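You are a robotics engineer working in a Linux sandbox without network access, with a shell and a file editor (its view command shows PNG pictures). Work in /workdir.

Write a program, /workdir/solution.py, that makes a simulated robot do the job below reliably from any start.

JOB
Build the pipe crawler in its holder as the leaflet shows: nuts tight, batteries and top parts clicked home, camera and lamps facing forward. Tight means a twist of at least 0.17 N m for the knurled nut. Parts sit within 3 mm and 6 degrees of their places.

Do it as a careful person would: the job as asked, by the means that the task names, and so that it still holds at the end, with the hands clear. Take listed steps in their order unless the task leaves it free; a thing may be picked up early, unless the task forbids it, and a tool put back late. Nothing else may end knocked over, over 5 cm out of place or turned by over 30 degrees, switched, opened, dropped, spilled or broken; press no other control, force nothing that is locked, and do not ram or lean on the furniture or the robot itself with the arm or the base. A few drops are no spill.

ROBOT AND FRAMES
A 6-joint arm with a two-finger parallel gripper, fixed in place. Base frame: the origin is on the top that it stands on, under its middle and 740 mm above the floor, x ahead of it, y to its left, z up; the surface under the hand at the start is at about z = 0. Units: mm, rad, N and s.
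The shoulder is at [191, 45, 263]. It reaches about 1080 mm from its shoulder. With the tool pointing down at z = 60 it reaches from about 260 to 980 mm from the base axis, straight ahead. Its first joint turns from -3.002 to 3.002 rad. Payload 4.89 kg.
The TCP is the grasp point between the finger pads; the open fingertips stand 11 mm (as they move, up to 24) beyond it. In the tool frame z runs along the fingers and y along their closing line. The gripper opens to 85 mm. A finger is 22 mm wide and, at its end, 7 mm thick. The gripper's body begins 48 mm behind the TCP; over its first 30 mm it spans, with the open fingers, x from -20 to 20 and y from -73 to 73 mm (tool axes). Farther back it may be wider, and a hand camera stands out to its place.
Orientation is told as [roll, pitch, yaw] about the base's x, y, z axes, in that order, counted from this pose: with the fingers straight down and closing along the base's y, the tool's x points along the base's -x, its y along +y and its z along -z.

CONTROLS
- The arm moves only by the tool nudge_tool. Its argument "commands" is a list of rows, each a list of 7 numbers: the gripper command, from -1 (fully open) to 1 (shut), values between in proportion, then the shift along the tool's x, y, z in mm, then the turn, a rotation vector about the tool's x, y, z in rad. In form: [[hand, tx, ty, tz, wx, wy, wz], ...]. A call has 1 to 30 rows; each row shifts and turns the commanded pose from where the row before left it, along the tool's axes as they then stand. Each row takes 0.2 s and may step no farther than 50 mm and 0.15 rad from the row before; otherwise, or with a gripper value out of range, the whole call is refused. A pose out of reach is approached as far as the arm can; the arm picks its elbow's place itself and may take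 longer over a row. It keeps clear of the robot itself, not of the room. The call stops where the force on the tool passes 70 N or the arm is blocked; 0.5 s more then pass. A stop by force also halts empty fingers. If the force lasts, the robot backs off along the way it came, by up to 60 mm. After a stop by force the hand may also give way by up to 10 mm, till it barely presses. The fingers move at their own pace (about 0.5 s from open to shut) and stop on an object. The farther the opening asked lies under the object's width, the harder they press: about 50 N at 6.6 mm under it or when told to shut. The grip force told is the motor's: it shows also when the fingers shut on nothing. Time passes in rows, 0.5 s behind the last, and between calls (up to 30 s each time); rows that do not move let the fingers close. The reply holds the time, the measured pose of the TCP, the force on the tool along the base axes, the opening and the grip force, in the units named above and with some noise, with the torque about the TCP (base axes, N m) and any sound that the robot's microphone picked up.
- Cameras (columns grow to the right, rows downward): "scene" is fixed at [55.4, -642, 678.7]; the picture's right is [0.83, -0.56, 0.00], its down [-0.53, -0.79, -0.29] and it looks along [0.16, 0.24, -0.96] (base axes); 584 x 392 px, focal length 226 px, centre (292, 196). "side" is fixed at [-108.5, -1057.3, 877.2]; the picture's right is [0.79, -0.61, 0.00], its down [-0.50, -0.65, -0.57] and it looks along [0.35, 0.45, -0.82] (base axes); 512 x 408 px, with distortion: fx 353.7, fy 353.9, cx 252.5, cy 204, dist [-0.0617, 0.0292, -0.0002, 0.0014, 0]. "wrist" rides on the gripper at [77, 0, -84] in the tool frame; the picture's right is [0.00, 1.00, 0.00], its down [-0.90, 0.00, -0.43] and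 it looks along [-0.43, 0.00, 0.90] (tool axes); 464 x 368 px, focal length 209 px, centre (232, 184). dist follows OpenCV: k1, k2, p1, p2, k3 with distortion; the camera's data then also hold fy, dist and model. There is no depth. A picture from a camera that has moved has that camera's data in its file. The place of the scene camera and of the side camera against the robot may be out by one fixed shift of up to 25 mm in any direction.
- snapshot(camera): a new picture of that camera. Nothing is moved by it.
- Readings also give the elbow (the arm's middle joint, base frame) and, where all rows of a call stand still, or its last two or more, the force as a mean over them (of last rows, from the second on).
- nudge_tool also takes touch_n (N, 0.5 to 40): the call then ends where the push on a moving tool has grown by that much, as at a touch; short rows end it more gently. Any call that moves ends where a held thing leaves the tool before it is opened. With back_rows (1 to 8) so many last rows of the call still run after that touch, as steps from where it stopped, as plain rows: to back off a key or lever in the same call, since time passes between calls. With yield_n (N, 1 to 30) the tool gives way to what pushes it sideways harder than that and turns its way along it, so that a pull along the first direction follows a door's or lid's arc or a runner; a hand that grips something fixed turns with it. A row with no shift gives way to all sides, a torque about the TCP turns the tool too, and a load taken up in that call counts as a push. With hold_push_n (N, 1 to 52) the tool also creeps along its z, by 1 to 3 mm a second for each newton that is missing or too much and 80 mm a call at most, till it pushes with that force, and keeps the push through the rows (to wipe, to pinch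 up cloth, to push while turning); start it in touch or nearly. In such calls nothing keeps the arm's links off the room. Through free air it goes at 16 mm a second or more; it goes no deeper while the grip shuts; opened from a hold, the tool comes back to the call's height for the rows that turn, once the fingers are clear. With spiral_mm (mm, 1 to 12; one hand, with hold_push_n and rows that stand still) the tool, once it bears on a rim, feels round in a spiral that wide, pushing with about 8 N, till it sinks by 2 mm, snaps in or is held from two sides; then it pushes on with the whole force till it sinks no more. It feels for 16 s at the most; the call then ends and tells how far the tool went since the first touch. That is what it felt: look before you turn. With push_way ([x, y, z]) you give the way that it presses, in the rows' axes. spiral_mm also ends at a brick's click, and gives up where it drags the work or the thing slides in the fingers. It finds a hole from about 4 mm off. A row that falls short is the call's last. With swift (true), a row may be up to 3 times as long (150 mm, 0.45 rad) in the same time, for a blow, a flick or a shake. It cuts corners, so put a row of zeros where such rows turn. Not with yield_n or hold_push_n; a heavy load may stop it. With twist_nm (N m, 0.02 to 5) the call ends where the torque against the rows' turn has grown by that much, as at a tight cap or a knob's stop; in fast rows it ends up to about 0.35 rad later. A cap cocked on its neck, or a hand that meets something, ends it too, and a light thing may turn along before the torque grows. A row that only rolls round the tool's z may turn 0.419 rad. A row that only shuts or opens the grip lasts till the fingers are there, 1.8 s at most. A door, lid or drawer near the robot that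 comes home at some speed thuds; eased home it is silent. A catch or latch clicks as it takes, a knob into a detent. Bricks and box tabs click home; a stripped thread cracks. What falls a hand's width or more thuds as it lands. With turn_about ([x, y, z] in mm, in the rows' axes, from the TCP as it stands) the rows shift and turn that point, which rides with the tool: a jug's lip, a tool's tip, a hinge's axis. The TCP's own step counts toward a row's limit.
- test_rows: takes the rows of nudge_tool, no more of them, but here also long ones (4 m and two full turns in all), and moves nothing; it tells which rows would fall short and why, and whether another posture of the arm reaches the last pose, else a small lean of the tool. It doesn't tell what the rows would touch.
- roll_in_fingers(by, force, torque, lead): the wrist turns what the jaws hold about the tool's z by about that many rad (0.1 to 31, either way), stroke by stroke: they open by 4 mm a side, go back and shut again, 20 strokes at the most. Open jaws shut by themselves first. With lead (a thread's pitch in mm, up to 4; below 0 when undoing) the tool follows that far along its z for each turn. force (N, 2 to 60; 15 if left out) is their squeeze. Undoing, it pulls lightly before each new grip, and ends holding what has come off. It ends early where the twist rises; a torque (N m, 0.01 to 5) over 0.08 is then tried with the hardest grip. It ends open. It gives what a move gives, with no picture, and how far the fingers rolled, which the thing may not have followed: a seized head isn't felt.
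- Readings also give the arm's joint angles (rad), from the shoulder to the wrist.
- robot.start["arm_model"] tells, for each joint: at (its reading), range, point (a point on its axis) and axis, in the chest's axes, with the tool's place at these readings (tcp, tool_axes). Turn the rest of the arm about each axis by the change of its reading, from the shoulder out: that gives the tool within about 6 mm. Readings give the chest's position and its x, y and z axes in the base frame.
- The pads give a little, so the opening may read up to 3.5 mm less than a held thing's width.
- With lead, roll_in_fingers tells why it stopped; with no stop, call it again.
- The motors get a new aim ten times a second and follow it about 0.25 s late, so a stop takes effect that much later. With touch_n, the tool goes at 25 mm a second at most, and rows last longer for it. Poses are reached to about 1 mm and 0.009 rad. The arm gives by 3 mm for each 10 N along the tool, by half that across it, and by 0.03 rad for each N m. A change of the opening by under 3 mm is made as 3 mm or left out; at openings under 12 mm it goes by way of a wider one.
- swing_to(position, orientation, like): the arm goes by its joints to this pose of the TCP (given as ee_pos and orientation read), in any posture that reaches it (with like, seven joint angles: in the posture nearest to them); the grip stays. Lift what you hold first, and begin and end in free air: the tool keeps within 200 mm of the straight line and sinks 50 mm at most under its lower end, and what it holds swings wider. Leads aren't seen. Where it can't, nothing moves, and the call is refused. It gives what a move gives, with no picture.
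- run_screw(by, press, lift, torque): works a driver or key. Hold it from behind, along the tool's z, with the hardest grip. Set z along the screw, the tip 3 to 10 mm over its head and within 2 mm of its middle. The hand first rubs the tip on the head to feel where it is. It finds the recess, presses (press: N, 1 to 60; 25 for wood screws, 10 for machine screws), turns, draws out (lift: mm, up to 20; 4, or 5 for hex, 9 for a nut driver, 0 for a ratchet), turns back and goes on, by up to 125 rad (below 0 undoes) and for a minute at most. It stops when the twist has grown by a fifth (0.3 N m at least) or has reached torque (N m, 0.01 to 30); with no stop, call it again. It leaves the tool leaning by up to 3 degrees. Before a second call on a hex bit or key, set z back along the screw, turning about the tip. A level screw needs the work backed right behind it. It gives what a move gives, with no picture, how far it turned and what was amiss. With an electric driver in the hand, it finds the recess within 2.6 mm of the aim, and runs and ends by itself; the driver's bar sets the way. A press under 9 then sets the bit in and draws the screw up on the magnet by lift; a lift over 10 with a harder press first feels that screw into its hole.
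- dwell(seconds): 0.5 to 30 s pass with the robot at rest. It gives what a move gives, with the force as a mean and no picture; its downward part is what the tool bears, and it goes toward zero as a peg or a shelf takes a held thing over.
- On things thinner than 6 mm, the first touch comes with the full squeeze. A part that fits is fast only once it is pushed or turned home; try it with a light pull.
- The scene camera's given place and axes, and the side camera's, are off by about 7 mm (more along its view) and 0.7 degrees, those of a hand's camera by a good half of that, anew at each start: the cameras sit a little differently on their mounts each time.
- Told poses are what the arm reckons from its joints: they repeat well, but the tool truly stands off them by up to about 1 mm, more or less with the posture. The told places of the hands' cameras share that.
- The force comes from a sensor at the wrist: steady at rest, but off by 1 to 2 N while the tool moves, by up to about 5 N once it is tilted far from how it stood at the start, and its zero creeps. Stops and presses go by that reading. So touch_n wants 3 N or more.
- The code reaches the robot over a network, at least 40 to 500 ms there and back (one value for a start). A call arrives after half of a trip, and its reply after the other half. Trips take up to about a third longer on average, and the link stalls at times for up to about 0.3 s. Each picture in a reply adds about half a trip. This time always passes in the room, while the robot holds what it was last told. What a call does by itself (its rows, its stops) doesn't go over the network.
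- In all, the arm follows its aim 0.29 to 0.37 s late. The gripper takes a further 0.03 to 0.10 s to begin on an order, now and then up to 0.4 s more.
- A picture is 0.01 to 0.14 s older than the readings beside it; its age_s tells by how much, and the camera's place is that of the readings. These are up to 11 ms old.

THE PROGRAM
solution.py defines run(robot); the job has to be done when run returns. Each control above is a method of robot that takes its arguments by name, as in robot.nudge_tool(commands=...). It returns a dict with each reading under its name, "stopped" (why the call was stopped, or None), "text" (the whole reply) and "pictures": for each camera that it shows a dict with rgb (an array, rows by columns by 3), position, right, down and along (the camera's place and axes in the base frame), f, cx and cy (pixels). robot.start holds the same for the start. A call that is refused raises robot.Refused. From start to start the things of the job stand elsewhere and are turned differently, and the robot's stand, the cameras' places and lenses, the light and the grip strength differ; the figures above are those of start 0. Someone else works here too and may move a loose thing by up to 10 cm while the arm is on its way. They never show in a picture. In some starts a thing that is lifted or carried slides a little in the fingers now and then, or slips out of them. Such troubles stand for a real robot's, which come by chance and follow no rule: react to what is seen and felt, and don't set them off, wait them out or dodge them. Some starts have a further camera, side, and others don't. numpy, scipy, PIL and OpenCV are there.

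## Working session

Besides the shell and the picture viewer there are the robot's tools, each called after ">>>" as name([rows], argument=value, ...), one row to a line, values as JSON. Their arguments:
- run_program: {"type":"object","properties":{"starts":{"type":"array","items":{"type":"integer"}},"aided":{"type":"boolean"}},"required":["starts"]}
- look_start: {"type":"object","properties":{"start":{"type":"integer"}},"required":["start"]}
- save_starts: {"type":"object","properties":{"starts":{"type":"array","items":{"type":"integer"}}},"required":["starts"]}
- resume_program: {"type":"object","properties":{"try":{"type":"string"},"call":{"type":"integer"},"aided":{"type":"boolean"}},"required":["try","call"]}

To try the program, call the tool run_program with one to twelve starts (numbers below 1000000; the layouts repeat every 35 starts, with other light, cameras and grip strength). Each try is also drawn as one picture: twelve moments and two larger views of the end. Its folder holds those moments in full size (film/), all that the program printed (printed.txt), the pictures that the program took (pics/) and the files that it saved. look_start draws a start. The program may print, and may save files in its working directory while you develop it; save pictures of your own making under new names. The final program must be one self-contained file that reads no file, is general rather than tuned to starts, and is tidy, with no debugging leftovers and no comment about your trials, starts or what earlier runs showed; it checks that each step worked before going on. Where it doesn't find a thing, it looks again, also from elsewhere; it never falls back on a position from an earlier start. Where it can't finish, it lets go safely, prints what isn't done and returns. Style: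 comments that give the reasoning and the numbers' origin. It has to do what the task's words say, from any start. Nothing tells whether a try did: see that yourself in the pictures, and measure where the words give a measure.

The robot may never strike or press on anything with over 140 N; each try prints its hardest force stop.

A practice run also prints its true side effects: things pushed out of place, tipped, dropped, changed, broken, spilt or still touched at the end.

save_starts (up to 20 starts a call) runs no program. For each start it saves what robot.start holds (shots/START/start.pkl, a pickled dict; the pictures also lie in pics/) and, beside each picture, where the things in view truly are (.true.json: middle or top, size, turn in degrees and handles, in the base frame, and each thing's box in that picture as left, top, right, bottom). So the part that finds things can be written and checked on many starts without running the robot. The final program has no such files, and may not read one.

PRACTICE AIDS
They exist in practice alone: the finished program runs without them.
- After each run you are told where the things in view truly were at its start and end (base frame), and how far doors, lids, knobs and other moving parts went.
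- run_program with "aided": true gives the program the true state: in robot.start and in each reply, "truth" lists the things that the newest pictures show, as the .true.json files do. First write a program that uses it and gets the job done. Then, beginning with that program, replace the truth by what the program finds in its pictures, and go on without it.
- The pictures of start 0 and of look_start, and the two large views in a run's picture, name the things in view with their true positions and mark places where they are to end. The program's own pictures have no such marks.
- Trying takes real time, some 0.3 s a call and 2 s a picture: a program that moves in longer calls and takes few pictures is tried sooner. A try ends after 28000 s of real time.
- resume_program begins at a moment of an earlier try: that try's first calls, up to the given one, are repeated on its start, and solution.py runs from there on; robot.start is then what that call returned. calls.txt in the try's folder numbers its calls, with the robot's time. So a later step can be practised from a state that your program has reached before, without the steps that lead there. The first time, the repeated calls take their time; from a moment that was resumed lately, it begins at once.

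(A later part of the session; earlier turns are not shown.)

```bash
cd /workdir/dev/src; cat 00_head* 10_shapes* 15_parts*
```

```text
"""Builds the pipe crawler in its holder, in the order of the leaflet.

Every thing is known by a small solid model. Fitting that model to the hand camera's pictures
gives its pose; the same models serve as obstacles for planning. A part that lies on its side,
or out of comfortable reach, is first stood on a free spot. It is then taken from straight above,
measured once more in the fingers, felt into its place and checked there.

Units are mm, rad and N. A pose is a 4 x 4 matrix, in the base frame unless said otherwise.
"""
import collections
import contextlib
import functools
import itertools

import cv2
import numpy as np
from scipy.spatial import ConvexHull
from scipy.spatial.distance import cdist
from scipy.spatial.transform import Rotation

DEG = np.pi / 180
X, Y, Z = np.eye(3)


class Setback(Exception):
    """A step did not work; looking again and planning anew may still get it done."""


class Impasse(Exception):
    """The job can't be finished."""


# ---------------------------------------------------------------------------------------- poses

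def shift(x=0.0, y=0.0, z=0.0):
    pose = np.eye(4)
    pose[:3, 3] = x, y, z
    return pose


def turn(vector):
    pose = np.eye(4)
    pose[:3, :3] = cv2.Rodrigues(np.asarray(vector, float))[0]
    return pose


def frame(y_axis, z_axis, origin):
    """The pose with this z axis, and a y axis as near to the given one as can be."""
    z_axis = unit(z_axis)
    y_axis = unit(y_axis - z_axis * (y_axis @ z_axis))
    pose = shift(*origin)
    pose[:3, :3] = np.c_[np.cross(y_axis, z_axis), y_axis, z_axis]
    return pose


def inverse(pose):
    return np.linalg.inv(pose)


def apply(pose, points):
    return points @ pose[:3, :3].T + pose[:3, 3]


def unit(vectors):
    return vectors / (np.linalg.norm(vectors, axis=-1, keepdims=True) + 1e-12)


def turn_vector(pose):
    return Rotation.from_matrix(pose[:3, :3]).as_rotvec()


def angle_between(a, b):
    return np.arccos(np.clip(((a[:3, :3] * b[:3, :3]).sum() - 1) / 2, -1, 1))


def distance(a, b):
    return np.linalg.norm(a[:3, 3] - b[:3, 3])


def blend(a, b, share):
    """The pose that lies this share of the straight way from a to b."""
    pose = a @ turn(share * turn_vector(inverse(a) @ b))
    pose[:3, 3] += share * (b[:3, 3] - a[:3, 3])
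    return pose


def wrap(angle):
    return (angle + np.pi) % (2 * np.pi) - np.pi


def ramp(value, zero, one):
    return np.clip((value - zero) / (one - zero), 0, 1)


# --------------------------------------------------------------------------------------- shapes

BLACK, METAL, YELLOW, ORANGE, RED, GREEN, BLUE, PRINT, PAPER, BENCH = range(10)


def box(x, y, z, rounding=0.0):
    """Corner points of a box. A span is (from, to), or one number for that much to each side."""
    spans = np.array([(-s, s) if np.isscalar(s) else s for s in (x, y, z)], float)
    signs = np.array(list(itertools.product((-1, 1), repeat=3)))
    half = (spans[:, 1] - spans[:, 0])[None] / 2
    if rounding:
        arcs = [v for v in itertools.product(range(3), repeat=3) if sum(v) == 2]
        half = half - rounding + rounding * unit(np.array(arcs, float))
    return spans.mean(1) + (signs[:, None] * half).reshape(-1, 3)


def rod(axis, span, radius, at=(0, 0), end_radius=None, sides=16):
    """Corner points of a cylinder or cone along the x, y or z axis (0, 1 or 2)."""
    angles = np.arange(sides) * 2 * np.pi / sides
    circle = np.c_[np.cos(angles), np.sin(angles)]
    return np.vstack([np.insert(circle * r + at, axis, level, axis=1)
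                      for level, r in zip(span, (radius, end_radius or radius))])


class Shape:
    """A union of convex solids, each given as (colour, corner points).

    Marks (holes, pockets, print) are solids that stand 0.2 mm proud of the face that bears them:
    so they show their outline and colour like any other solid. They are no obstacles.
    """

    def __init__(self, solids, marks=()):
        self.solids, self.marks = list(solids), list(marks)
        self.colours = np.array([colour for colour, _ in [*solids, *marks]])
        planes, edges, bulk = [], [], np.zeros(BENCH)
        for colour, points in [*solids, *marks]:
            hull = ConvexHull(points)
            bulk[colour] += hull.volume * (len(planes) < len(solids))
            planes.append(np.unique(hull.equations.round(4), axis=0))
            normals = hull.equations[:, :3]
            for face, corner in np.ndindex(hull.neighbors.shape):
                other = hull.neighbors[face, corner]
                if face < other and normals[face] @ normals[other] < 0.9999:
                    ends = points[np.delete(hull.simplices[face], corner)]
                    edges.append([*ends, normals[face], normals[other]])
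        self.planes = np.vstack(planes).astype(np.float32)
        self.first_plane = np.cumsum([0] + [len(p) for p in planes[:-1]])
        self.edges = np.array(edges)
        self.points = np.vstack([points for _, points in solids])
        self.low, self.high = self.points.min(0), self.points.max(0)
        self.middle = (self.low + self.high) / 2
        self.main_colours = [colour for colour in set(self.colours) if bulk[colour] > bulk.max() / 5]
        self.radius = np.linalg.norm(self.points - self.middle, axis=1).max()

    def joined(self, other, pose):
        """This shape with another one fixed to it in this pose."""
        return Shape(*[own + [(colour, apply(pose, points)) for colour, points in added]
                       for own, added in ((self.solids, other.solids), (self.marks, other.marks))])

    def hit(self, eye, rays):
        """For each ray from the eye: how many ray lengths to the first solid, and its colour."""
        room = -(self.planes[:, :3] @ eye + self.planes[:, 3]).astype(np.float32)[:, None]
        rate = self.planes[:, :3] @ rays.T.astype(np.float32) + np.float32(1e-9)
        crossing = room / rate
        enter = np.maximum.reduceat(np.where(rate < 0, crossing, 0), self.first_plane)
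        leave = np.minimum.reduceat(np.where(rate > 0, crossing, np.inf), self.first_plane)
        enter[enter >= leave] = np.inf
        depth = enter.min(0)
        return depth, np.where(np.isfinite(depth), self.colours[enter.argmin(0)], -1)

    def outline(self, eye, spacing):
        """Points on the contours and creases that the eye sees, and the edges' directions there."""
        start, end, left, right = self.edges.transpose(1, 0, 2)
        seen_left, seen_right = ((eye - start) * left).sum(1) > 0, ((eye - start) * right).sum(1) > 0
        crease = (left * right).sum(1) < 0.55
        shown = (seen_left ^ seen_right) | (seen_left & crease)
        start, way = start[shown], (end - start)[shown]
        lengths = np.linalg.norm(way, axis=1)
        ends = np.cumsum(lengths)
        along = np.arange(spacing / 2, lengths.sum(), spacing)
        edge = np.searchsorted(ends, along)
        points = start[edge] + way[edge] * (1 - (ends[edge] - along) / lengths[edge])[:, None]
        free = self.hit(eye, points - eye)[0] > 1 - 0.15 / np.linalg.norm(points - eye, axis=1)
        return points[free], unit(way[edge][free])

    def clearance(self, points):
        """A lower bound of each point's distance from the shape; below 0 inside it."""
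        heights = self.planes[:, :3] @ points.T + self.planes[:, 3:]
        return np.maximum.reduceat(heights, self.first_plane)[:len(self.solids)].min(0)


# The kit's dimensions, by photogrammetry with the hand camera. Each part's frame is as it sits
# in the crawler: x forward, z up, the origin in the middle of its foot (an axle's: on its axis).
BOTH = (-1, 1)
AXLE_X, STUD_X, BATTERY_X = 79, 60, 37
AXLE_Z, POCKET_FLOOR, HULL_TOP, COVER_TOP, STUD_TOP, MAST_TOP = 38, 27, 44, 72, 82, 112
LAMP_X, LAMP_Y, ANTENNA_X = 94, 16, -93
PEG = 7

# The hull's and the holder's origin is on the table.
HULL_SOLIDS = [(METAL, box(110, 29, (22, HULL_TOP))),
               *[(METAL, rod(2, (HULL_TOP, STUD_TOP), 2.9, (s * STUD_X, 0), sides=10)) for s in BOTH]]
HULL_POCKETS = [(METAL, box((x - half, x + half), y, (40, HULL_TOP + 0.2))) for x, half, y in [
    (0, 17.8, 18.8), *[(s * BATTERY_X, 12.8, 18.8) for s in BOTH],
    *[(s * AXLE_X, half, y) for s in BOTH
      for half, y in ((11.8, 18.8), (4.8, (-28.8, -18.8)), (4.8, (18.8, 28.8)))]]]
HOLDER_SOLIDS = [(BLACK, box(50, 60, (0, 3))), (BLACK, box(115, 17, (0, 30)))]
HULL = Shape(HULL_SOLIDS, HULL_POCKETS)
HULL_IN_HOLDER = Shape(HULL_SOLIDS + HOLDER_SOLIDS, HULL_POCKETS)
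AXLE = Shape([*[(BLACK, rod(1, (32 * s, 48 * s), 33, sides=24)) for s in BOTH],
              (METAL, rod(1, (-33, 33), 4, sides=10)), (YELLOW, rod(1, (-5.9, 5.9), 8.8))],
             [(YELLOW, rod(1, (31.6 * s, 48.4 * s), 18.8)) for s in BOTH])
MOTOR = Shape([(BLACK, box(16.8, 17.9, (0, 24))), (METAL, rod(0, (-17, 17), 12, (0, 25)))])
BATTERY = Shape([(BLUE, box(12, 17.9, (0.3, 36.9)))],
                [(PRINT, box(12.2, 11.5, (27.5, 33))), (PRINT, box(12.2, 9.5, (18.5, 24)))])
COVER = Shape([(YELLOW, box(109.8, 29, (0, 27.8))), (BLACK, box(6.8, 6.8, (27.8, 34.8))),
               *[(BLACK, box(3.8, 3.8, (27.8, 34.8)) + (x, y, 0))
                 for x, y in ((ANTENNA_X, 0), (LAMP_X, LAMP_Y), (LAMP_X, -LAMP_Y))]],
              [(BLACK, rod(2, (20, 28), 3.8, (s * STUD_X, 0), sides=12)) for s in BOTH])
NUT = Shape([(RED, rod(2, (5.2, 15.2), 12.7, sides=24)), (METAL, rod(2, (0, 5.2), 7, sides=10))],
            [(BLACK, rod(2, (-0.2, 15.4), 3.2, sides=12))])
MAST = Shape([(METAL, box(13.8, 13.8, (0, 13.8))), (METAL, box(8.6, 8.6, (13.8, 39.8))),
              (BLACK, box(4.8, 4.8, (39.8, 47.3)))], [(BLACK, box(7.4, 7.4, (-0.2, 5)))])
HEAD = Shape([(GREEN, box(14, 14, (0, 9.1))), (GREEN, box((-20, 16), 16, (9.1, 40), 3.3)),
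              (BLACK, rod(0, (16, 24.8), 11.9, (0, 25)))], [(BLACK, box(5.5, 5.5, (-0.2, 5)))])
LAMP = Shape([(BLACK, box(10, 10, (0, 9))), (BLACK, box(10, 10, (7, 27.7), 1.5)),
              (METAL, rod(0, (10, 14), 7.4, (0, 18.5)))], [(BLACK, box(4.5, 4.5, (-0.2, 5)))])
ANTENNA = Shape([(ORANGE, box(10.9, 10.9, (0, 9))), (ORANGE, rod(2, (9, 14), 10.7)),
                 (ORANGE, rod(2, (14, 18), 10.7, end_radius=6)),
                 (ORANGE, rod(2, (17, 55.5), 5.9, end_radius=4.9, sides=12))],
                [(BLACK, box(4.5, 4.5, (-0.2, 5)))])
# What is only kept clear of. The leaflet leans back by 27 degrees; its origin is on its lower edge.
LEAFLET = Shape([(PAPER, apply(turn(-27 * DEG * X), box(210, (0, 2), (0, 297))))])
WALL = Shape([(METAL, box(2000, (190, 900), (0, 2000)))])
BIN = Shape([(RED, box(75, 118, (0, 125)))])
STAND = Shape([(BLACK, box((-130, 152), (-212, 145), (0, 100))),
               (BLACK, rod(2, (100, 330), 78, (60, 0))), (BLACK, rod(2, (100, 1200), 36, (-90, -160)))])


# ---------------------------------------------------------------------------------------- parts

class Thing:
    def __init__(self, shape, pose=None):
        self.shape, self.pose = shape, pose

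    @property
    def middle(self):
        return apply(self.pose, self.shape.middle)

    def clearance(self, points):
        return self.shape.clearance(apply(inverse(self.pose), points))

    def overlaps(self, other):
        """Whether the two reach well into each other."""
        return other.clearance(apply(self.pose, (self.shape.points + self.shape.middle) / 2)).min() < 0

    def hit(self, eye, rays):
        return self.shape.hit(apply(inverse(self.pose), eye), rays @ self.pose[:3, :3])


class Kind:
    """A kind of part.

    folds: in how many turns about its z axis it looks and works the same.
    ups:   its directions that can point up when it rests on the table, the usual one first.
    grips: (closing line, middle, width) for each pair of faces by which it can be moved about.
    hold:  (closing line, fingertips' place, width) for fitting it from above.
    entry: how far above its seat it starts to engage.
    joint: what keeps it there: "weight", "click" or "thread".
    rolls: whether it is round about its y axis.
    """

    def __init__(self, name, shape, folds, ups, grips, hold, entry, joint, rolls=False):
        self.name, self.shape, self.entry, self.joint = name, shape, entry, joint
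        self.twins = [turn(2 * np.pi * k / folds * Z) for k in range(folds)]
        self.alike = [twin @ turn(k * 15 * DEG * Y) for twin in self.twins for k in range(24 if rolls else 1)]
        self.ups = unit(np.array(ups, float))
        self.grips, self.hold = grips, hold

    def yaws(self, up):
        """Turns about the vertical that a search has to try; they shift its far ends by 7 mm at most."""
        span = 2 * np.pi / (len(self.twins) if abs(up[2]) > 0.99 else 1)
        return np.linspace(0, span, int(np.ceil(span / min(20 * DEG, 14 / self.shape.radius))), endpoint=False)

    def plainest(self, pose):
        """Of the poses that look the same, the one that is nearest to a way of resting."""
        return max((pose @ same for same in self.alike), key=lambda same: (self.ups @ same[2, :3]).max() + same[2, 2] / 99)

    def askew(self, pose, other):
        """The angle between two poses of the part, leaving out turns that make no difference."""
        return min(angle_between(pose @ same, other) for same in self.alike)

    def lodged(self, pose, seat):
        """Whether the part has entered this seat, so that a push or a turn may get it home."""
        x, y, z = pose[:3, 3] - seat[:3, 3]
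        return np.hypot(x, y) < 8 and z < self.entry - 1 and self.askew(pose, seat) < 16 * DEG

    def settled(self, pose):
        """The direction that comes out on top if the part is put down as it is."""
        return self.ups[np.argmax(self.ups @ pose[2, :3])]

    def attitudes(self):
        """Turns some 25 degrees apart that cover all the ways in which the part can look."""
        chosen, alike = np.eye(4)[None], np.array(self.alike)
        for vector in Rotation.random(4000, random_state=0).as_rotvec():
            traces = np.einsum("aij,bij->ab", chosen[:, :3, :3], (turn(vector) @ alike)[:, :3, :3])
            if traces.max() < 1 + 2 * np.cos(25 * DEG):
                chosen = np.vstack([chosen, [turn(vector)]])
        return chosen

    def resting(self, up):
        """Its pose on the table with this direction up and its middle over the origin."""
        pose = inverse(frame(X if abs(up[1]) > 0.7 else Y, up, np.zeros(3)))
        x, y, _ = apply(pose, self.shape.middle)
        return shift(-x, -y, -(self.shape.points @ up).min()) @ pose


class Part(Thing):
    """A loose part; its pose is None while its whereabouts are unknown."""

    def __init__(self, kind, pose=None):
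        super().__init__(kind.shape, pose)
        self.kind = kind
        self.last_place = None

    def lose(self, place):
        """Forgets the pose, but not where to look first."""
        self.pose, self.last_place = None, place


AXLES = Kind("wheel axle", AXLE, 2, [Z, Y],
             [(Y, (0, 40, 19), 16), (Y, (0, -40, 19), 16), (X, (0, 0, 0), 17.6), (X, (0, 40, 0), 66)],
             (Y, (0, 40, 9), 16), 16, "weight", rolls=True)
MOTORS = Kind("gear motor", MOTOR, 2, [Z, X, Y],
              [(X, (0, 0, 22), 34), (Y, (0, 0, 15), 35.8)], (X, (0, 0, 19), 34), 17, "weight")
BATTERIES = Kind("battery pack", BATTERY, 2, [X, Z, Y, -Z],
                 [(Y, (0, 0, 22), 35.8), (X, (0, 0, 22), 24), (Z, (0, 0, 18.6), 36.6)],
                 (Y, (0, 0, 20), 35.8), 17, "click")
COVERS = Kind("cover", COVER, 1, [Z, -Z, Y, -Y],
              [*[(Y, (x, 0, 17), 58) for x in (0, -40, 40, -75, 75)], (X, (0, 0, 31), 13.6)],
              (Y, (0, 0, 8), 58), 38, "weight")
NUTS = Kind("knurled nut", NUT, 12, [Z, -Z, X],
            [(turn(k * 30 * DEG * Z)[:3, 1], (0, 0, 10), 25.4) for k in range(6)],
            (Y, (0, 0, 4), 25.4), STUD_TOP - COVER_TOP, "thread")
MASTS = Kind("camera mast", MAST, 4, [(-1, 0, -0.197), Z],
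             [*[(c, (0, 0, z), w) for z, w in ((9, 27.6), (32, 17.2)) for c in (Y, X)], (Z, (0, 0, 23.6), 47.3)],
             (Y, (0, 0, 15), 17.2), PEG, "click")
HEADS = Kind("camera head", HEAD, 1, [Y, -Y, Z, -Z, X],
             [(X, (2.4, 0, 25), 44.8), (Y, (-2, 0, 25), 32), (Z, (0, 0, 20), 40)],
             (Y, (0, 0, 13), 32), 7.5, "click")
LAMPS = Kind("head lamp", LAMP, 1, [Y, -Y, Z, -Z, X, -X],
             [(X, (2, 0, 18.5), 24), (Y, (0, 0, 16), 20), (Z, (0, 0, 13.8), 27.7)],
             (X, (2, 0, 13), 24), PEG, "click")
ANTENNAS = Kind("antenna", ANTENNA, 4, [(-1, 0, -0.135), Z],
                [(c, (0, 0, z), w) for z, w in ((7, 21.8), (36, 11.2)) for c in (Y, X)],
                (Y, (0, 0, 3), 21.8), PEG, "click")

# The leaflet's steps, each with the part's seat in the hull's frame.
STEPS = [*[(AXLES, shift(s * AXLE_X, 0, AXLE_Z)) for s in BOTH],
         (MOTORS, shift(0, 0, POCKET_FLOOR)),
         *[(BATTERIES, shift(s * BATTERY_X, 0, POCKET_FLOOR)) for s in BOTH],
         (COVERS, shift(0, 0, HULL_TOP)),
         *[(NUTS, shift(s * STUD_X, 0, COVER_TOP)) for s in BOTH],
         (MASTS, shift(0, 0, COVER_TOP)),
         (HEADS, shift(0, 0, MAST_TOP)),
         (ANTENNAS, shift(ANTENNA_X, 0, COVER_TOP)),
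         *[(LAMPS, shift(LAMP_X, s * LAMP_Y, COVER_TOP)) for s in BOTH]]
FINISHED = functools.reduce(lambda shape, step: shape.joined(step[0].shape, step[1]), STEPS, HULL_IN_HOLDER)
```

```bash
cd /workdir/dev/src; cat 30_arm* 50_plan*
```

```text
# -------------------------------------------------------------------------------------- the arm

def fingertip(gap):
    """How far the fingertips stand beyond the TCP: they swing on 57.5 mm links, from 11 to 24."""
    return np.sqrt(57.5 ** 2 - (gap / 2 - 5.5) ** 2) - 33


def finger_solids(gap):
    """Pad, finger back, knuckle and the two links of each finger, as 8 corners in the tool frame."""
    y, z = gap / 2, fingertip(gap)

    def bar(half_x, y_from, z_from, y_to, z_to):
        return np.array([(x, span[side], level) for x in (-half_x, half_x) for side in (0, 1)
                         for span, level in ((y_from, z_from), (y_to, z_to))])

    finger = [box(11, (y, y + 7), (z - 38, z)),
              bar(8, (y + 7, y + 15), z - 38, (y + 7, y + 12), z - 10),
              box(14, (y + 1, y + 16), (z - 52, z - 37)),
              bar(20, (6, 21), -78, (y + 1, y + 15), z - 39),
              bar(14, (30, 73), -78 + (85 - gap) / 4, (y + 10, y + 33), z - 45)]
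    return [solid * (1, side, 1) for solid in finger for side in BOTH]


def lattice(corners, spacing):
    """Points all over the faces of a solid whose 8 corners come in the order of box()."""
    corners = corners.reshape(2, 2, 2, 3)
    counts = [int(np.linalg.norm(np.diff(corners, axis=k), axis=-1).max() / spacing) + 2
              for k in range(3)]
    weights = [np.linspace((1, 0), (0, 1), count) for count in counts]
    outer = np.ones(counts, bool)
    outer[1:-1, 1:-1, 1:-1] = False
    return np.einsum("ai,bj,ck,ijkn->abcn", *weights, corners)[outer]


def as_balls(points, radius=0.0):
    return np.c_[points, np.full(len(points), radius)]


def move_balls(pose, balls):
    return np.c_[apply(pose, balls[:, :3]), balls[:, 3]]


@functools.lru_cache(maxsize=None)
def finger_balls(gap):
    return as_balls(np.vstack([lattice(solid, 9) for solid in finger_solids(gap)]))


# The gripper's body and the camera on its arm, in the tool frame, with some 5 mm to spare.
BODY_BALLS = np.vstack([as_balls(lattice(box(16, 30, (-75, -52)), 12), 4),
                        as_balls(lattice(box(8, 60, (-88, -78)), 12), 12),
                        as_balls(np.linspace((0, 0, -100), (0, 0, -260), 9), 46),
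                        as_balls(lattice(box((66, 98), 14, (-112, -84)), 12), 12),
                        as_balls(np.linspace((80, 0, -115), (40, 0, -145), 4), 20)])


class Arm:
    """Closed-form kinematics, in the posture of the start: elbow up, wrist behind the tool."""

    def __init__(self, start):
        model = start["arm_model"]
        first, shoulder, _, elbow, wrist, bend, flange = np.array(model["point"])
        across, along_link = np.array(model["axis"])[[1, 5]]
        self.origin = first + start["chest position"]
        self.upper = np.linalg.norm(np.cross(elbow - shoulder, across))
        self.fore = np.linalg.norm(np.cross(wrist - elbow, across))
        self.offset = (flange - first) @ across
        self.link = (bend - flange) @ along_link
        self.tool = (model["tcp"] - bend) @ model["axis"][6]

    def polar(self, point):
        x, y = point[:2] - self.origin[:2]
        return np.hypot(x, y), np.arctan2(y, x)

    def solve(self, pose):
        """The six joint angles for a tool pose, or None."""
        crossing = pose[:3, 3] - self.tool * pose[:3, 2]
        radius, bearing = self.polar(crossing)
        if radius < self.offset + 60:
            return None
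        pan = bearing - np.arcsin(self.offset / radius)
        cos, sin = np.cos(pan), np.sin(pan)
        axes = np.array([[cos, sin, 0], [-sin, cos, 0], [0, 0, 1]]) @ pose[:3, :3]
        lean = np.arctan2(axes[0, 2], -axes[2, 2])
        link = np.array([np.cos(lean), 0, np.sin(lean)])
        out = np.sqrt(radius ** 2 - self.offset ** 2) - self.link * link[0]
        up = crossing[2] - self.origin[2] - self.link * link[2]
        bent = (out ** 2 + up ** 2 - self.upper ** 2 - self.fore ** 2) / (2 * self.upper * self.fore)
        elbow, bend = np.arccos(np.clip([bent, axes[1, 2]], -1, 1))
        lift = np.arctan2(out, up) - np.arctan2(self.fore * np.sin(elbow), self.upper + self.fore * bent)
        roll = np.arctan2(link @ axes[:, 1], -link @ axes[:, 0])
        joints = np.array([pan, lift, elbow, lift + elbow + lean, bend, roll])
        # The joints' ranges, cut where the arm is stretched, folded onto itself or singular.
        low, high = (-2.9, -0.35, 0.07, -0.3, 0.3, -3.0), (2.9, 1.9, 2.72, 3.9, 2.75, 3.0)
        return joints if np.all(joints > low) and np.all(joints < high) else None

    def links(self, joints):
        """The elbow, the forearm's end, and the two wrist joints, turned back to the first joint's zero."""
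        _, lift, elbow, wrist = joints[:4]
        lean = wrist - lift - elbow
        knee = self.upper * np.array([np.sin(lift), 0, np.cos(lift)])
        end = knee + self.fore * np.array([np.sin(lift + elbow), 0, np.cos(lift + elbow)])
        beside = end + self.offset * Y
        return knee, end, beside, beside + self.link * np.array([np.cos(lean), 0, np.sin(lean)])

    def pose(self, joints):
        pan, lift, elbow, wrist, bend, roll = joints
        return (shift(*self.origin) @ turn(pan * Z) @ shift(*self.links(joints)[3])
                @ turn((lift + elbow - wrist) * Y) @ turn((np.pi / 2 - bend) * X)
                @ turn(np.pi * Y) @ turn(roll * Z) @ shift(z=self.tool))

    def balls(self, joints):
        """The upper arm and the forearm, and the wrist, as two sets of balls (x, y, z, radius)."""
        knee, end, beside, crossing = self.links(joints)
        side, turned = self.offset * Y, shift(*self.origin) @ turn(joints[0] * Z)
        shares = np.linspace(0, 1, 10)[:, None]
        rods = [move_balls(turned, as_balls(a + shares * (b - a), radius)) for a, b, radius in (
            (side, knee + side, 62), (knee, end, 48), (end - 20 * Y, beside, 48),
            (1.2 * beside - 0.2 * crossing, crossing, 48))]
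        return np.vstack(rods[:2]), np.vstack(rods[2:])


# ------------------------------------------------------------------------------------- planning

# The tool's pose in the part's frame; the gap on the part and before; how much wider a skew may leave it.
Grasp = collections.namedtuple("Grasp", "tool width opening play", defaults=(0,))
# The part's poses before and after; its seat in the hull's frame, if it goes there; and whether it
# is lodged there already and only has to go deeper.
Move = collections.namedtuple("Move", "source grasp target seat lodged", defaults=(None, False))
NO_LOAD = np.zeros((0, 4))
STAND_OFF = 85      # from here the camera has the part in full view, and the hand is above the others
TIP_ROOM = 2.5      # between fingertip and table: twice what the arm's reckoning may be out
OVERHANG = 230      # how far hand and wrist may stray from the work, into a room that is unknown


def corridor(pose):
    """The way in to a tool pose, from the stand-off; the last 15 mm go straight down."""
    return [shift(*STAND_OFF * unit(Z - pose[:3, 2])) @ pose, shift(z=15) @ pose, pose]


def load_balls(shape, grasp):
    return move_balls(inverse(grasp.tool), as_balls(lattice(box(*zip(shape.low, shape.high)), 14)))


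def pad_contact(shape, tool, width):
    """The area in mm2 on which each pad bears; 0 if a wider bit of the shape is within 1 mm of them."""
    def inside(half_gap, spare):
        across, along = np.meshgrid(np.linspace(-10 - spare, 10 + spare, 11), np.linspace(-37, spare - 1, 19))
        return [(shape.clearance(apply(tool, np.c_[across.ravel(), np.full(across.size, side * half_gap),
                                                   along.ravel() + fingertip(width)])) < 0).sum() for side in BOTH]

    return 0 if any(inside(width / 2 + 1.5, 2)) else 4 * min(inside(width / 2 - 0.9, 0))


def turns_needed(up):
    """How many quarter turns stand a part upright."""
    return int(round(1 - up[2]))


def strain(joints):
    """0 in a comfortable posture; more near the stand's pole, stretched, folded or twisted."""
    pan, _, elbow, _, bend, roll = joints
    return (3 * ramp(-pan, 1.5, 2) + 2 * ramp(elbow, 0.5, 0) + 3 * ramp(elbow, 2.35, 2.75)
            + ramp(abs(bend - np.pi / 2), 0.6, 1.3) + ramp(abs(roll), 1.5, 3) / 2)


def beyond(corners, points):
    """How far each point lies outside the polygon round these corners, seen from above."""
    sides = ConvexHull(np.array(corners)[:, :2], qhull_options="QJ").equations
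    return (points[:, :2] @ sides[:, :2].T + sides[:, 2]).max(1)


def clearance(balls, things):
    """The least distance between the balls and the things, up to 40 mm."""
    least = 40.0
    for thing in things:
        away = np.linalg.norm(balls[:, :3] - thing.middle, axis=1) - balls[:, 3]
        near = balls[away < thing.shape.radius + least]
        if len(near):
            least = min(least, (thing.clearance(near[:, :3]) - near[:, 3]).min())
    return least


class Planner:
    """Finds grasps, free spots and routes among the things on the table."""

    def __init__(self, arm, tool):
        self.arm = arm
        self.fixed = [Thing(STAND, np.eye(4))]
        self.crawler = Thing(HULL_IN_HOLDER)
        self.loose = []
        self.on_table = []          # points where the table is known to be
        self.visited = [arm.origin, tool[:3, 3], tool[:3, 3] + 20 * X, tool[:3, 3] + 20 * Y]
        self.clutter = LEAFLET.high[2]      # how high the things may be that haven't been seen
        self.barred = []            # tool poses that did not work out
        self.daring = False         # whether tight and skewed grasps count too

    def things(self, without=None):
        return [thing for thing in [*self.fixed, self.crawler, *self.loose]
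                if thing is not without and thing.pose is not None]

    def room(self, joints, gap, load=NO_LOAD, without=None):
        """How near the robot and its load come to a thing, its bulk to the table or to itself."""
        pose = self.arm.pose(joints)
        long_links, wrist = self.arm.balls(joints)
        body = move_balls(pose, BODY_BALLS)
        front = np.vstack([body, wrist])
        bulk = np.vstack([front, long_links[6:]])
        balls = np.vstack([bulk, move_balls(pose, np.vstack([finger_balls(round(gap)), load]))])
        return min(clearance(balls, self.things(without)), (bulk[:, 2] - bulk[:, 3]).min(),
                   (cdist(body[:, :3], long_links[:, :3]) - body[:, 3:] - long_links[:, 3]).min(),
                   OVERHANG - (beyond(self.on_table + self.visited, front) + front[:, 3]).max())

    def effort(self, pose):
        """The greatest strain on the way in to a tool pose; infinite where it can't be done."""
        joints = [self.arm.solve(step) for step in corridor(pose)[::2]]
        if any(q is None for q in joints) or any(
                distance(pose, other) < 15 and angle_between(pose, other) < 0.2 for other in self.barred):
            return np.inf
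        return max(strain(q) for q in joints)

    def passable(self, part, pose, grasp, margin, load_margin):
        """Whether the hand gets to the part in this pose, and away with it, with room to spare."""
        top, low, end = corridor(pose @ grasp.tool)
        load = load_balls(part.shape, grasp)
        hand = np.vstack([finger_balls(round(grasp.opening)), BODY_BALLS])
        for tool in (end, low, blend(low, top, 0.33), blend(low, top, 0.67), top):
            joints = self.arm.solve(tool)
            if (joints is None or self.room(joints, 85 if tool is top else grasp.opening, without=part) < margin
                    or clearance(move_balls(tool, hand), [Thing(part.shape, pose)]) < 0.8
                    or clearance(move_balls(tool, load), self.things(part)) < load_margin):
                return False
        return True

    def opened(self, part, pose, grasp):
        """The grasp with the widest opening that gets through, or None."""
        # The load is taken as a box, which may well reach into a close neighbour.
        overlap = min(0, clearance(move_balls(pose @ grasp.tool, load_balls(part.shape, grasp)), self.things(part)))
        for spare, margin in [(22, 6), (12, 6)] + [(8, 2)] * self.daring:
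            wide = grasp._replace(opening=min(grasp.width + grasp.play + spare, 85))
            if self.passable(part, pose, wide, margin, overlap - 8):
                return wide
        return None

    def seating(self, part, pose, seat):
        """The move that takes an upright part from above and straight to its seat, or None."""
        if pose[2, 2] < 0.97:
            return None
        kind, goal, options = part.kind, self.crawler.pose @ seat, []
        closing, tips, width = kind.hold
        for side in BOTH:
            grasp = Grasp(frame(side * closing, -Z, tips + fingertip(width) * Z), width, width + 7)
            sources, targets = [sorted((self.effort(at @ twin @ grasp.tool), k) for k, twin
                                       in enumerate(kind.twins)) for at in (pose, goal)]
            options += [(first + second, grasp, pose @ kind.twins[i], goal @ kind.twins[j])
                        for first, i in sources for second, j in targets[:2] if first + second < np.inf]
        for _, grasp, source, target in sorted(options, key=lambda option: option[0]):
            if self.room(self.arm.solve(target @ grasp.tool), grasp.opening, without=part) > 0.5:
                if kind.lodged(pose, goal):
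                    return Move(shift(z=max(pose[2, 3] - goal[2, 3], 0)) @ target, grasp, target, seat, True)
                wide = self.opened(part, source, grasp)
                if wide:
                    return Move(source, wide, target, seat)
        return None

    def grasps(self, part, pose, new_up=None):
        """Grasps to lift the part by and set it down as it lies, or with new_up on top; best first.

        The tool leans about the line along which the pads close, so the part can be tipped by the
        difference between the lean at which it is taken and that at which it is left.
        """
        up, options = pose[2, :3], []
        skews = np.arange(-3, 4) * 11 * DEG if self.daring and new_up is None else (0,)
        new_up = part.kind.settled(pose) if new_up is None else new_up
        for rank, (closing, middle, width) in enumerate(part.kind.grips):
            if abs(closing @ up) > (0.8 if self.daring else 0.4) or abs(closing @ new_up) > 0.25:
                continue
            corners = np.vstack([*finger_solids(width), *finger_solids(min(width + 22 + 12 * self.daring, 85))])
            for side, lean, skew in itertools.product(BOTH, np.arange(-70, 71, 7) * DEG, skews):
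                line = apply(turn(skew * up), closing)
                top = unit(up - line * (line @ up))
                back = np.cos(lean) * top + np.sin(lean) * np.cross(line, top)
                if min(back @ up, back @ new_up) < np.cos(71 * DEG):
                    continue
                # The pads reach half their width past the middle, unless the table is in the way.
                tool = frame(side * line, -back, middle) @ shift(z=11 - fingertip(width))
                for way in (up, new_up):
                    lowest = (apply(tool, corners) @ way).min() - (part.shape.points @ way).min()
                    tool = shift(*unit(way - line * (line @ way)) * max(0, TIP_ROOM - lowest)) @ tool
                area = pad_contact(part.shape, tool, width) if skew == 0 else 50
                if area >= 30:
                    cost = self.effort(pose @ tool) + 0.15 * rank + 5 * abs(skew) + 40 / area - back @ (up + new_up)
                    options.append((cost, Grasp(tool, width, 85, 20 * abs(skew))))
        for cost, grasp in sorted(options, key=lambda option: option[0]):
            grasp = cost < np.inf and self.opened(part, pose, grasp)
            if grasp:
                yield grasp

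    def spots(self, part, pose):
        """A few roomy places on the table, in easy reach and near the way to the crawler."""
        polar = np.array(list(itertools.product(np.arange(400, 781, 25), np.arange(-1.7, 2.6, 0.04))))
        points = self.arm.origin * (1, 1, 0) + 30 * Z + polar[:, :1] * np.c_[
            np.cos(polar[:, 1]), np.sin(polar[:, 1]), np.zeros(len(polar))]
        points = points[beyond(self.on_table, points) < -10]
        others = [*self.things(part), Thing(FINISHED, self.crawler.pose)]
        free = np.min([thing.clearance(points) for thing in others], axis=0) - part.shape.radius / 3
        cost = cdist(points, [pose[:3, 3], self.crawler.middle]).sum(1) - 6 * np.minimum(free, 70 + part.shape.radius)
        chosen = []
        for k in np.argsort(cost):
            if len(chosen) < 8 and free[k] > 30 and all(np.linalg.norm(points[k] - p) > 70 for p in chosen):
                chosen.append(points[k])
        return [shift(x, y) for x, y, _ in chosen]

    def landings(self, part, pose, grasp, up):
        """Moves that leave the part, held by this grasp, on a free spot with this side up; best first."""
        targets = [(0.3 * rank, spot @ turn(yaw * DEG * Z) @ part.kind.resting(up))
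                   for rank, spot in enumerate(self.spots(part, pose)) for yaw in range(0, 360, 30)]
        costs = [cost + self.effort(target @ grasp.tool) + 0.1 * angle_between(target, pose) for cost, target in targets]
        for k in np.argsort(costs):
            if costs[k] < np.inf and self.passable(part, targets[k][1], grasp, margin=10, load_margin=20):
                yield Move(pose, grasp, targets[k][1])

    def transfers(self, part, pose, new_up=None):
        """Moves that leave the part on a free spot, as it lies or with new_up on top; best first."""
        up = part.kind.settled(pose) if new_up is None else new_up
        for grasp in itertools.islice(self.grasps(part, pose, new_up), 6):
            yield from itertools.islice(self.landings(part, pose, grasp, up), 6)

    def first_move(self, part, pose, seat, moves):
        """The first of this many moves that bring the part from this pose to its seat, or None."""
        if moves == 1:
            return self.seating(part, pose, seat)
        needed = turns_needed(part.kind.settled(pose))
        ups = [up for up in part.kind.ups if turns_needed(up) == needed - 1] + [None] * (moves > needed + 1)
        return next((move for up in ups for move in self.transfers(part, pose, up)
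                     if self.first_move(part, move.target, seat, moves - 1)), None)

    def next_move(self, part, seat):
        """The part's next move toward its seat: with room to spare if it can be, else more daring."""
        least = turns_needed(part.kind.settled(part.pose)) + 1
        for self.daring, moves in itertools.product((False, True), (least, least + 1)):
            move = self.first_move(part, part.pose, seat, moves)
            if move:
                return move
        return None

    def move_aside(self, part):
        """A move that takes the part to a free spot, or None."""
        for self.daring in (False, True):
            for move in self.transfers(part, part.pose):
                return move
        return None

    def neighbours(self, part):
        """The loose parts that an open hand at this one may meet, the nearest first."""
        gaps = {other: other.clearance(part.middle[None])[0] - part.shape.radius
                for other in self.loose if other is not part and other.pose is not None}
        return [other for other in sorted(gaps, key=gaps.get) if gaps[other] < 73]

    def hemmed_in(self, part):
        """Whether the crawler, once it has its wheels, would leave the part no room to be taken."""
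        built = Thing(FINISHED, self.crawler.pose)
        near = clearance(as_balls(apply(part.pose, part.shape.points)), [built])
        if not 8 < near < 40:
            return near <= 8
        self.daring, self.fixed = False, [*self.fixed, built]
        grasp = next(self.grasps(part, part.pose), None)
        self.fixed.pop()
        return grasp is None

    def viewpoint(self, point, away, facing=None):
        """A free tool pose that points at a place from so far away, or None.

        The camera is to be on the side that facing names, if any. It leans only to gain reach.
        """
        outward = unit((point - self.arm.origin) * (1, 1, 0))
        options = []
        for lean, yaw in itertools.product((0, -15, 15, 30, 45), range(0, 360, 30)):
            pose = (shift(*point) @ turn(lean * DEG * np.cross(outward, Z)) @ turn(yaw * DEG * Z)
                    @ frame(np.cross(Z, outward), -Z, away * Z))
            joints = self.arm.solve(pose)
            if joints is not None and pose[2, 3] > self.clutter + 30:
                wish = -outward if facing is None else facing
                options.append((strain(joints) + abs(lean) / 20 - 2 * wish @ pose[:3, 0], pose, joints))
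        return next((pose for _, pose, joints in sorted(options, key=lambda option: option[0])
                     if self.room(joints, 85) > 20), None)

    def route(self, start, goal, gap, load=NO_LOAD, without=None):
        """Tool poses from these joint angles to those: straight, else by way of a raised posture.

        Away from its ends a route keeps 25 mm from everything known, if it can, and as much above
        the clutter: that clears any loose part, also one that has been moved unseen.
        """
        hand = np.vstack([finger_balls(round(gap)), load])[:, :3]

        def spare(joints):
            lowest = apply(self.arm.pose(joints), hand)[:, 2].min()
            return min(self.room(joints, gap, load, without), lowest - self.clutter)

        ends = [(self.arm.pose(joints), spare(joints)) for joints in (start, goal)]
        detours = [(0, 600), *itertools.product((0.12, 0.25, 0.45, 0.7, 1), (600, 430, 780))]
        for margin, swing, (share, radius) in itertools.product((25, 10), (0, 1), detours):
            raised = self.arm.solve(frame(Y, -Z, (self.arm.origin[0] + radius, 0, 400)))
            raised[0] = self.arm.polar(self.on_table[0] if self.on_table else self.visited[1])[1]
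            vias = [start, *[q + share * (raised - q) * (swing, 1, 1, 1, 1, 0) for q in (start, goal)], goal]
            # A step of the path shifts the hand by 30 mm or so.
            path = np.vstack([np.linspace(a, b, int(np.abs((b - a) * (30, 25, 18, 12, 12, 5)).max()) + 2)
                              for a, b in zip(vias, vias[1:])])
            if all(spare(q) >= min(margin, *[least - 3 + margin / 125 * distance(self.arm.pose(q), end)
                                             for end, least in ends]) for q in path):
                return [self.arm.pose(q) for q in path]
        raise Setback("no free route")
```

```bash
cd /workdir/dev/src; cat 55_hand* 60_job*
```

```text
# --------------------------------------------------------------------------------------- moving

GIVE = np.array([0.15, 0.15, 0.3])      # mm for each N along the tool's axes, as given for the arm


def paced(poses, step=46.0):
    """One pose for each row, along the line through these poses, with a gentle start and end."""
    marks = np.cumsum([0] + [max(distance(a, b) / step, angle_between(a, b) / 0.14, 1e-9)
                             for a, b in zip(poses, poses[1:])])
    for count in itertools.count(1):
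        sizes = np.minimum(1, 0.4 * np.minimum(np.arange(count) + 1, count - np.arange(count)))
        if sizes.sum() >= marks[-1]:
            break
    places = np.interp(np.cumsum(sizes) / sizes.sum() * marks[-1], marks, np.arange(len(poses)))
    legs = np.minimum(places.astype(int), len(poses) - 2)
    return [blend(poses[leg], poses[leg + 1], place - leg) for leg, place in zip(legs, places)]


class Hand:
    """Moves the tool along poses, and keeps the newest readings."""

    def __init__(self, robot):
        self.robot = robot
        self.opening, self.aim = 85.0, None
        self.held = 0.0     # the gap at which the fingers took hold of what they carry
        self.snaps = 0      # how many catches have been heard
        self.read(robot.start)

    def read(self, reply):
        self.reply, self.gap, self.stopped = reply, reply["finger_gap"], reply["stopped"] or ""
        self.snaps += any(line.startswith("heard") and "snap" in line for line in reply["text"].splitlines())
        self.joints = np.delete(reply["joint angles"], 2)       # the third of the seven is idle
        self.pose = shift(*reply["ee_pos"])
        self.pose[:3, :3] = Rotation.from_euler("xyz", reply["orientation"]).as_matrix() * (-1, 1, -1)
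        # Rows count from the robot's aim, which it does not tell. What was last asked for and what
        # it reads are each within half a millimetre of that; their mean is nearer still.
        near = self.aim is not None and distance(self.aim, self.pose) < 1.5 and (
            angle_between(self.aim, self.pose) < 0.012)
        self.aim = blend(self.aim, self.pose, 0.5) if near else self.pose

    def call(self, control, **arguments):
        try:
            self.read(control(**arguments))
        except self.robot.Refused as refusal:
            self.aim = self.pose
            raise Setback(f"the robot refused: {refusal}") from refusal
        # The pads' give accounts for 3.5 mm at most.
        if self.held and (self.gap < self.held - 4 or "left the tool" in self.stopped):
            self.held = 0.0
            raise Setback("it slipped from the grip")

    def rows(self, poses, **options):
        """Runs one row for each pose; tells whether nothing stopped it."""
        for first in range(0, len(poses), 30):
            steps = [inverse(a) @ b for a, b in itertools.pairwise([self.aim, *poses[first:first + 30]])]
            self.aim = poses[first + len(steps) - 1]
            self.call(self.robot.nudge_tool, **options, commands=[
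                [1 - self.opening / 42.5, *step[:3, 3].tolist(), *turn_vector(step).tolist()] for step in steps])
            if self.stopped:
                return False
        return True

    def go(self, *poses, step=46.0):
        """Through free air. The still row at the end lets the arm catch up before a picture."""
        if not self.rows(paced([self.aim, *poses], step) + [poses[-1]]) or distance(self.pose, poses[-1]) > 8:
            raise Setback(f"the arm did not get there ({self.stopped})")

    def feel(self, *poses, force=8, step=5.0):
        """Slowly, ready to stop at a touch; tells whether it did."""
        return not self.rows(paced([self.aim, *poses], step), touch_n=force)

    def touch(self, pose):
        """As lightly as the sensor allows, and so slowly that the late stop adds only a few N."""
        return self.feel(pose, force=4, step=1.5)

    def grip(self, opening):
        self.held, self.opening = 0.0, float(np.clip(opening, 0, 85))
        self.rows([self.aim])

    def clasp(self):
        """Shuts the fingers; tells whether something is between them."""
        self.grip(0)
        self.held = self.gap * (self.gap > 4)
        return self.held > 0

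    def press(self, force, seconds=1.0, **options):
        """Pushes along the tool with this force, and eases off."""
        if self.rows([self.aim] * round(seconds / 0.2), hold_push_n=force, **options):
            # The robot's aim now lies beyond the tool by what the arm has given.
            self.aim = self.pose @ shift(*-GIVE * (self.reply["contact_force"] @ self.pose[:3, :3]))
            self.rows(paced([self.aim, self.pose], 10))

    def roll(self, **arguments):
        """Turns what is between the fingers, which open for each new stroke."""
        self.held = 0.0
        self.call(self.robot.roll_in_fingers, **arguments)

    def above(self, pose):
        return self.pose[2, 3] - pose[2, 3]

    def withdraw(self):
        self.go(*corridor(self.pose)[1::-1], step=25)
# -------------------------------------------------------------------------------------- the job

NUT_TORQUE = 0.25       # N m: half as much again as the 0.17 asked for, against the sensor's error
NUT_LEAD = 1.0          # mm a turn, as on an M6 stud
CLICK_FORCE = 50        # the stiffest push fit takes 45 N
SLIDE = 5               # mm that a part may have slid down in the fingers
SPIRALS = (3, 6)        # mm: the first covers the errors of sight and arm, the second a shifted grip
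IN_HOLDER = np.array([1, 1, 0.3, 0.002, 0.002, 0.01])       # the play of hull and cover
IN_SEAT = np.array([2, 2, 3, 0.05, 0.05, 0.1])


class Builder(Lookout):
    def __init__(self, robot):
        super().__init__(robot)
        self.fitted = []            # the steps that are done

    def pieces(self):
        return [Thing(kind.shape, self.crawler.pose @ seat) for kind, seat in self.fitted]

    # ---------------------------------------------------------------------- taking and leaving

    def approach(self, part, next_move):
        """Goes to the stand-off for the part's next move, till a look from there bears it out."""
        least = LIKELY
        for _ in range(8):
            if part.pose is None:
                self.find(part)
                least = FAINT
            move = next_move()
            if move is None:
                return None
            start, goal = [pose @ move.grasp.tool for pose in (move.source, move.target)]
            try:
                self.plan.route(self.arm.solve(corridor(start)[0]), self.arm.solve(corridor(goal)[0]),
                                move.grasp.width, load_balls(part.shape, move.grasp), part)
                self.travel(corridor(start)[0])
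            except Setback:
                self.plan.barred.append(start)
                continue
            planned = part.pose
            if move.lodged:
                return move
            if not self.locate(part, least):
                part.lose(part.middle)
                continue
            source = part.pose @ inverse(planned) @ move.source
            if (distance(source, move.source) < 15 and angle_between(source, move.source) < 0.3
                    and self.plan.passable(part, source, move.grasp, 1.5, -np.inf)):
                return move._replace(source=source)
        raise Setback("no look bears out where it is")

    def take(self, move):
        hand, (top, low, end) = self.hand, corridor(move.source @ move.grasp.tool)
        hand.opening = move.grasp.opening
        blocked = hand.feel(top, low, end) and distance(hand.pose, end) > 3
        # The pads give by up to 3.5 mm; a wider gap means a corner or something else between them.
        if blocked or not hand.clasp() or not -5 < hand.gap - move.grasp.width < 4 + move.grasp.play:
            self.plan.barred.append(end)
            hand.grip(move.grasp.opening)
            raise Setback("something is in the way" if blocked else "the fingers missed it")
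        if not move.lodged:
            hand.withdraw()

    def let_go(self, opening):
        self.hand.grip(opening)
        self.hand.withdraw()

    def set_down(self, part, move):
        hand, end = self.hand, move.target @ move.grasp.tool
        self.travel(corridor(end)[0], part, move.grasp)
        if hand.feel(corridor(end)[1], shift(z=SLIDE + 4) @ end):
            self.plan.barred.append(end)
            raise Setback("the spot is not free")
        hand.touch(shift(z=-SLIDE - 4) @ end)
        self.let_go(min(move.grasp.opening, hand.gap + 16))
        part.pose = move.target

    def recover(self, part, move):
        """Ends with the hand empty and clear, and the part's pose in doubt."""
        hand = self.hand
        for _ in range(3):
            with contextlib.suppress(Setback):
                holding = hand.opening == 0 and hand.clasp()
                part.lose(hand.pose[:3, 3])
                hand.withdraw()
                if not holding:
                    return
                for landing in itertools.islice(self.plan.landings(part, move.source, move.grasp, move.target[2, :3]), 1):
                    self.set_down(part, landing)
                    part.lose(part.middle)
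                    return
        self.put_away()

    def put_away(self):
        """Lowers whatever is in the fingers till it bears, lets go and draws back."""
        hand = self.hand
        with contextlib.suppress(Setback):
            if hand.opening == 0 and hand.clasp():
                hand.feel(shift(z=-hand.pose[2, 3]) @ hand.pose)
        with contextlib.suppress(Setback):
            self.let_go(hand.gap + 12)

    # --------------------------------------------------------------------------------- fitting

    def measure_seat(self, seat, held):
        """The seat's pose, from the cover once that is on, else from the hull: each has 1 mm of play."""
        pieces = self.pieces()
        base = next((piece for piece in pieces if piece.shape is COVER), Thing(HULL, self.crawler.pose))
        expected, others = base.pose, [held, *[piece for piece in pieces if piece is not base]]
        if (fit(base, [self.look()], IN_HOLDER, others, reaches=(3, 2, 1.5)) > 0.5
                and distance(base.pose, expected) < 3):
            self.crawler.pose = base.pose @ inverse(expected) @ self.crawler.pose
        return self.crawler.pose @ seat

    def lower_in(self, end):
        """Tells whether the hand got all the way down. A push gets past a chamfer, a spiral past a rim."""
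        hand = self.hand
        if hand.above(end) > 1:
            hand.press(10, 1 + hand.above(end) / 16)        # it creeps at 16 mm a second
        for spiral in SPIRALS:
            if hand.above(end) > SLIDE:
                hand.press(12, spiral_mm=spiral)
        if hand.above(end) > SLIDE:
            raise Setback("it does not go in")
        return hand.above(end) < 1.5

    def click_in(self, end, entry, snaps):
        """Tells whether the catch was heard. The part is not let go of before it is engaged."""
        hand = self.hand
        for spiral in SPIRALS:
            if hand.snaps == snaps:
                hand.press(CLICK_FORCE, spiral_mm=spiral)
        if hand.snaps == snaps:
            if hand.above(end) > entry - 2:
                raise Setback("it does not go in")
            hand.press(CLICK_FORCE + 2, 2)
        return hand.snaps > snaps

    def screw_on(self, end, entry, again):
        """Tells whether the nut came tight. One that has been tried before is first backed off."""
        hand = self.hand
        if again:
            hand.roll(by=-4 * np.pi, force=40, lead=-NUT_LEAD)
            hand.clasp()
        # A nut drops 5 mm over the stud before its thread takes; till then it would fall off.
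        on_stud = max(entry, hand.above(end)) - 3
        for spiral in SPIRALS:
            hand.press(8, spiral_mm=spiral)
            if hand.above(end) < on_stud:
                break
        else:
            raise Setback("it does not go on the stud")
        for _ in range(6):
            hand.roll(by=31, force=15, torque=NUT_TORQUE, lead=NUT_LEAD)
            if hand.stopped:
                break
        return "torque" in hand.stopped

    def in_seat(self, kind, pose, views, others):
        """Whether the views show the part within the 3 mm and 6 degrees that the job allows."""
        piece = Thing(kind.shape, pose)
        return (fit(piece, views, IN_SEAT, others) > 0.45
                and distance(piece.pose, pose) < 3 and kind.askew(piece.pose, pose) < 6 * DEG)

    def fit_in(self, part, move):
        hand, kind, target, snaps = self.hand, part.kind, move.target, self.hand.snaps
        if not move.lodged:
            twin = inverse(self.crawler.pose @ move.seat) @ target
            self.travel(corridor(target @ move.grasp.tool)[0], part, move.grasp)
            target = self.measure_seat(move.seat, Thing(part.shape, hand.pose @ inverse(move.grasp.tool))) @ twin
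            if hand.feel(shift(z=kind.entry + SLIDE + 2) @ target @ move.grasp.tool):
                raise Setback("something is in the way over its seat")
        end = target @ move.grasp.tool
        hand.touch(shift(z=-2) @ end)
        if kind.joint == "weight":
            home = self.lower_in(end)
        elif kind.joint == "click":
            # One that takes the full force in silence at the second go, too, was home already.
            home = self.click_in(end, kind.entry, snaps) or move.lodged
        else:
            home = self.screw_on(end, kind.entry, move.lodged)
        self.let_go(move.grasp.width + 8)
        part.pose = target
        # A catch proves the place; so does a second go, at which the part can't have slid in the grip.
        proven = home and (kind.joint == "click" or move.lodged)
        if not (proven or self.in_seat(kind, target, self.look_round(part.middle, 100, 2), self.plan.things(part))):
            raise Setback("it is not in its seat")
        if home or kind.joint == "weight":
            self.plan.loose.remove(part)
            self.fitted.append((kind, move.seat))
            self.crawler.shape = self.crawler.shape.joined(kind.shape, move.seat)

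    # ------------------------------------------------------------------------------- the steps

    def attempt(self, part, next_move):
        """Makes the part's next move, or recovers from trying to. Tells whether there was one."""
        move = None
        try:
            move = self.approach(part, next_move)
            if move is None:
                return False
            self.take(move)
            if move.seat is None:
                self.set_down(part, move)
            else:
                self.fit_in(part, move)
        except Setback as setback:
            print(f"{part.kind.name}: {setback}")
            if move is not None:
                self.recover(part, move)
        return True

    def move_aside(self, part):
        return self.attempt(part, lambda: self.plan.move_aside(part))

    def make_room(self, axle):
        """The wheels reach out past the hull, so what lies there has to go before an axle comes."""
        for part in self.plan.loose * 3:
            if part is not axle and part.pose is not None and self.plan.hemmed_in(part):
                self.move_aside(part)

    def install(self, kind, seat):
        def trouble(part):
            if part.pose is None:
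                return 1e4
            return 1e3 * turns_needed(kind.settled(part.pose)) + distance(part.pose, self.crawler.pose @ seat)

        parts = collections.deque(sorted((part for part in self.plan.loose if part.kind is kind), key=trouble))
        for _ in range(14):
            part = parts[0]
            if kind is AXLES:
                self.make_room(part)
            if not self.attempt(part, lambda: self.plan.next_move(part, seat)):
                # No way to take it: its neighbours go, and what failed before gets another chance.
                any(self.move_aside(other) for other in self.plan.neighbours(part))
                self.plan.barred.clear()
                parts.rotate()
            if part not in self.plan.loose:
                return
        raise Impasse(f"giving up on the {kind.name}")

    def inspect(self):
        """A last look at all that shows of the finished crawler."""
        views = self.look_round(self.work + COVER_TOP * Z, 150, 3)
        hull, pieces = Thing(HULL_IN_HOLDER, self.crawler.pose), self.pieces()
        for (kind, _), piece in zip(self.fitted, pieces):
            others = [hull, *[other for other in pieces if other is not piece]]
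            if kind not in (MOTORS, BATTERIES) and not self.in_seat(kind, piece.pose, views, others):
                print(f"the {kind.name} may have shifted in its seat")

    def build(self):
        self.survey()
        while len(self.fitted) < len(STEPS):
            self.install(*STEPS[len(self.fitted)])
        self.inspect()


def run(robot):
    builder = Builder(robot)
    try:
        builder.build()
        print("the crawler is built")
    except (Setback, Impasse) as reason:
        builder.put_away()
        print(f"{reason}; not fitted:", ", ".join(kind.name for kind, _ in STEPS[len(builder.fitted):]))
```

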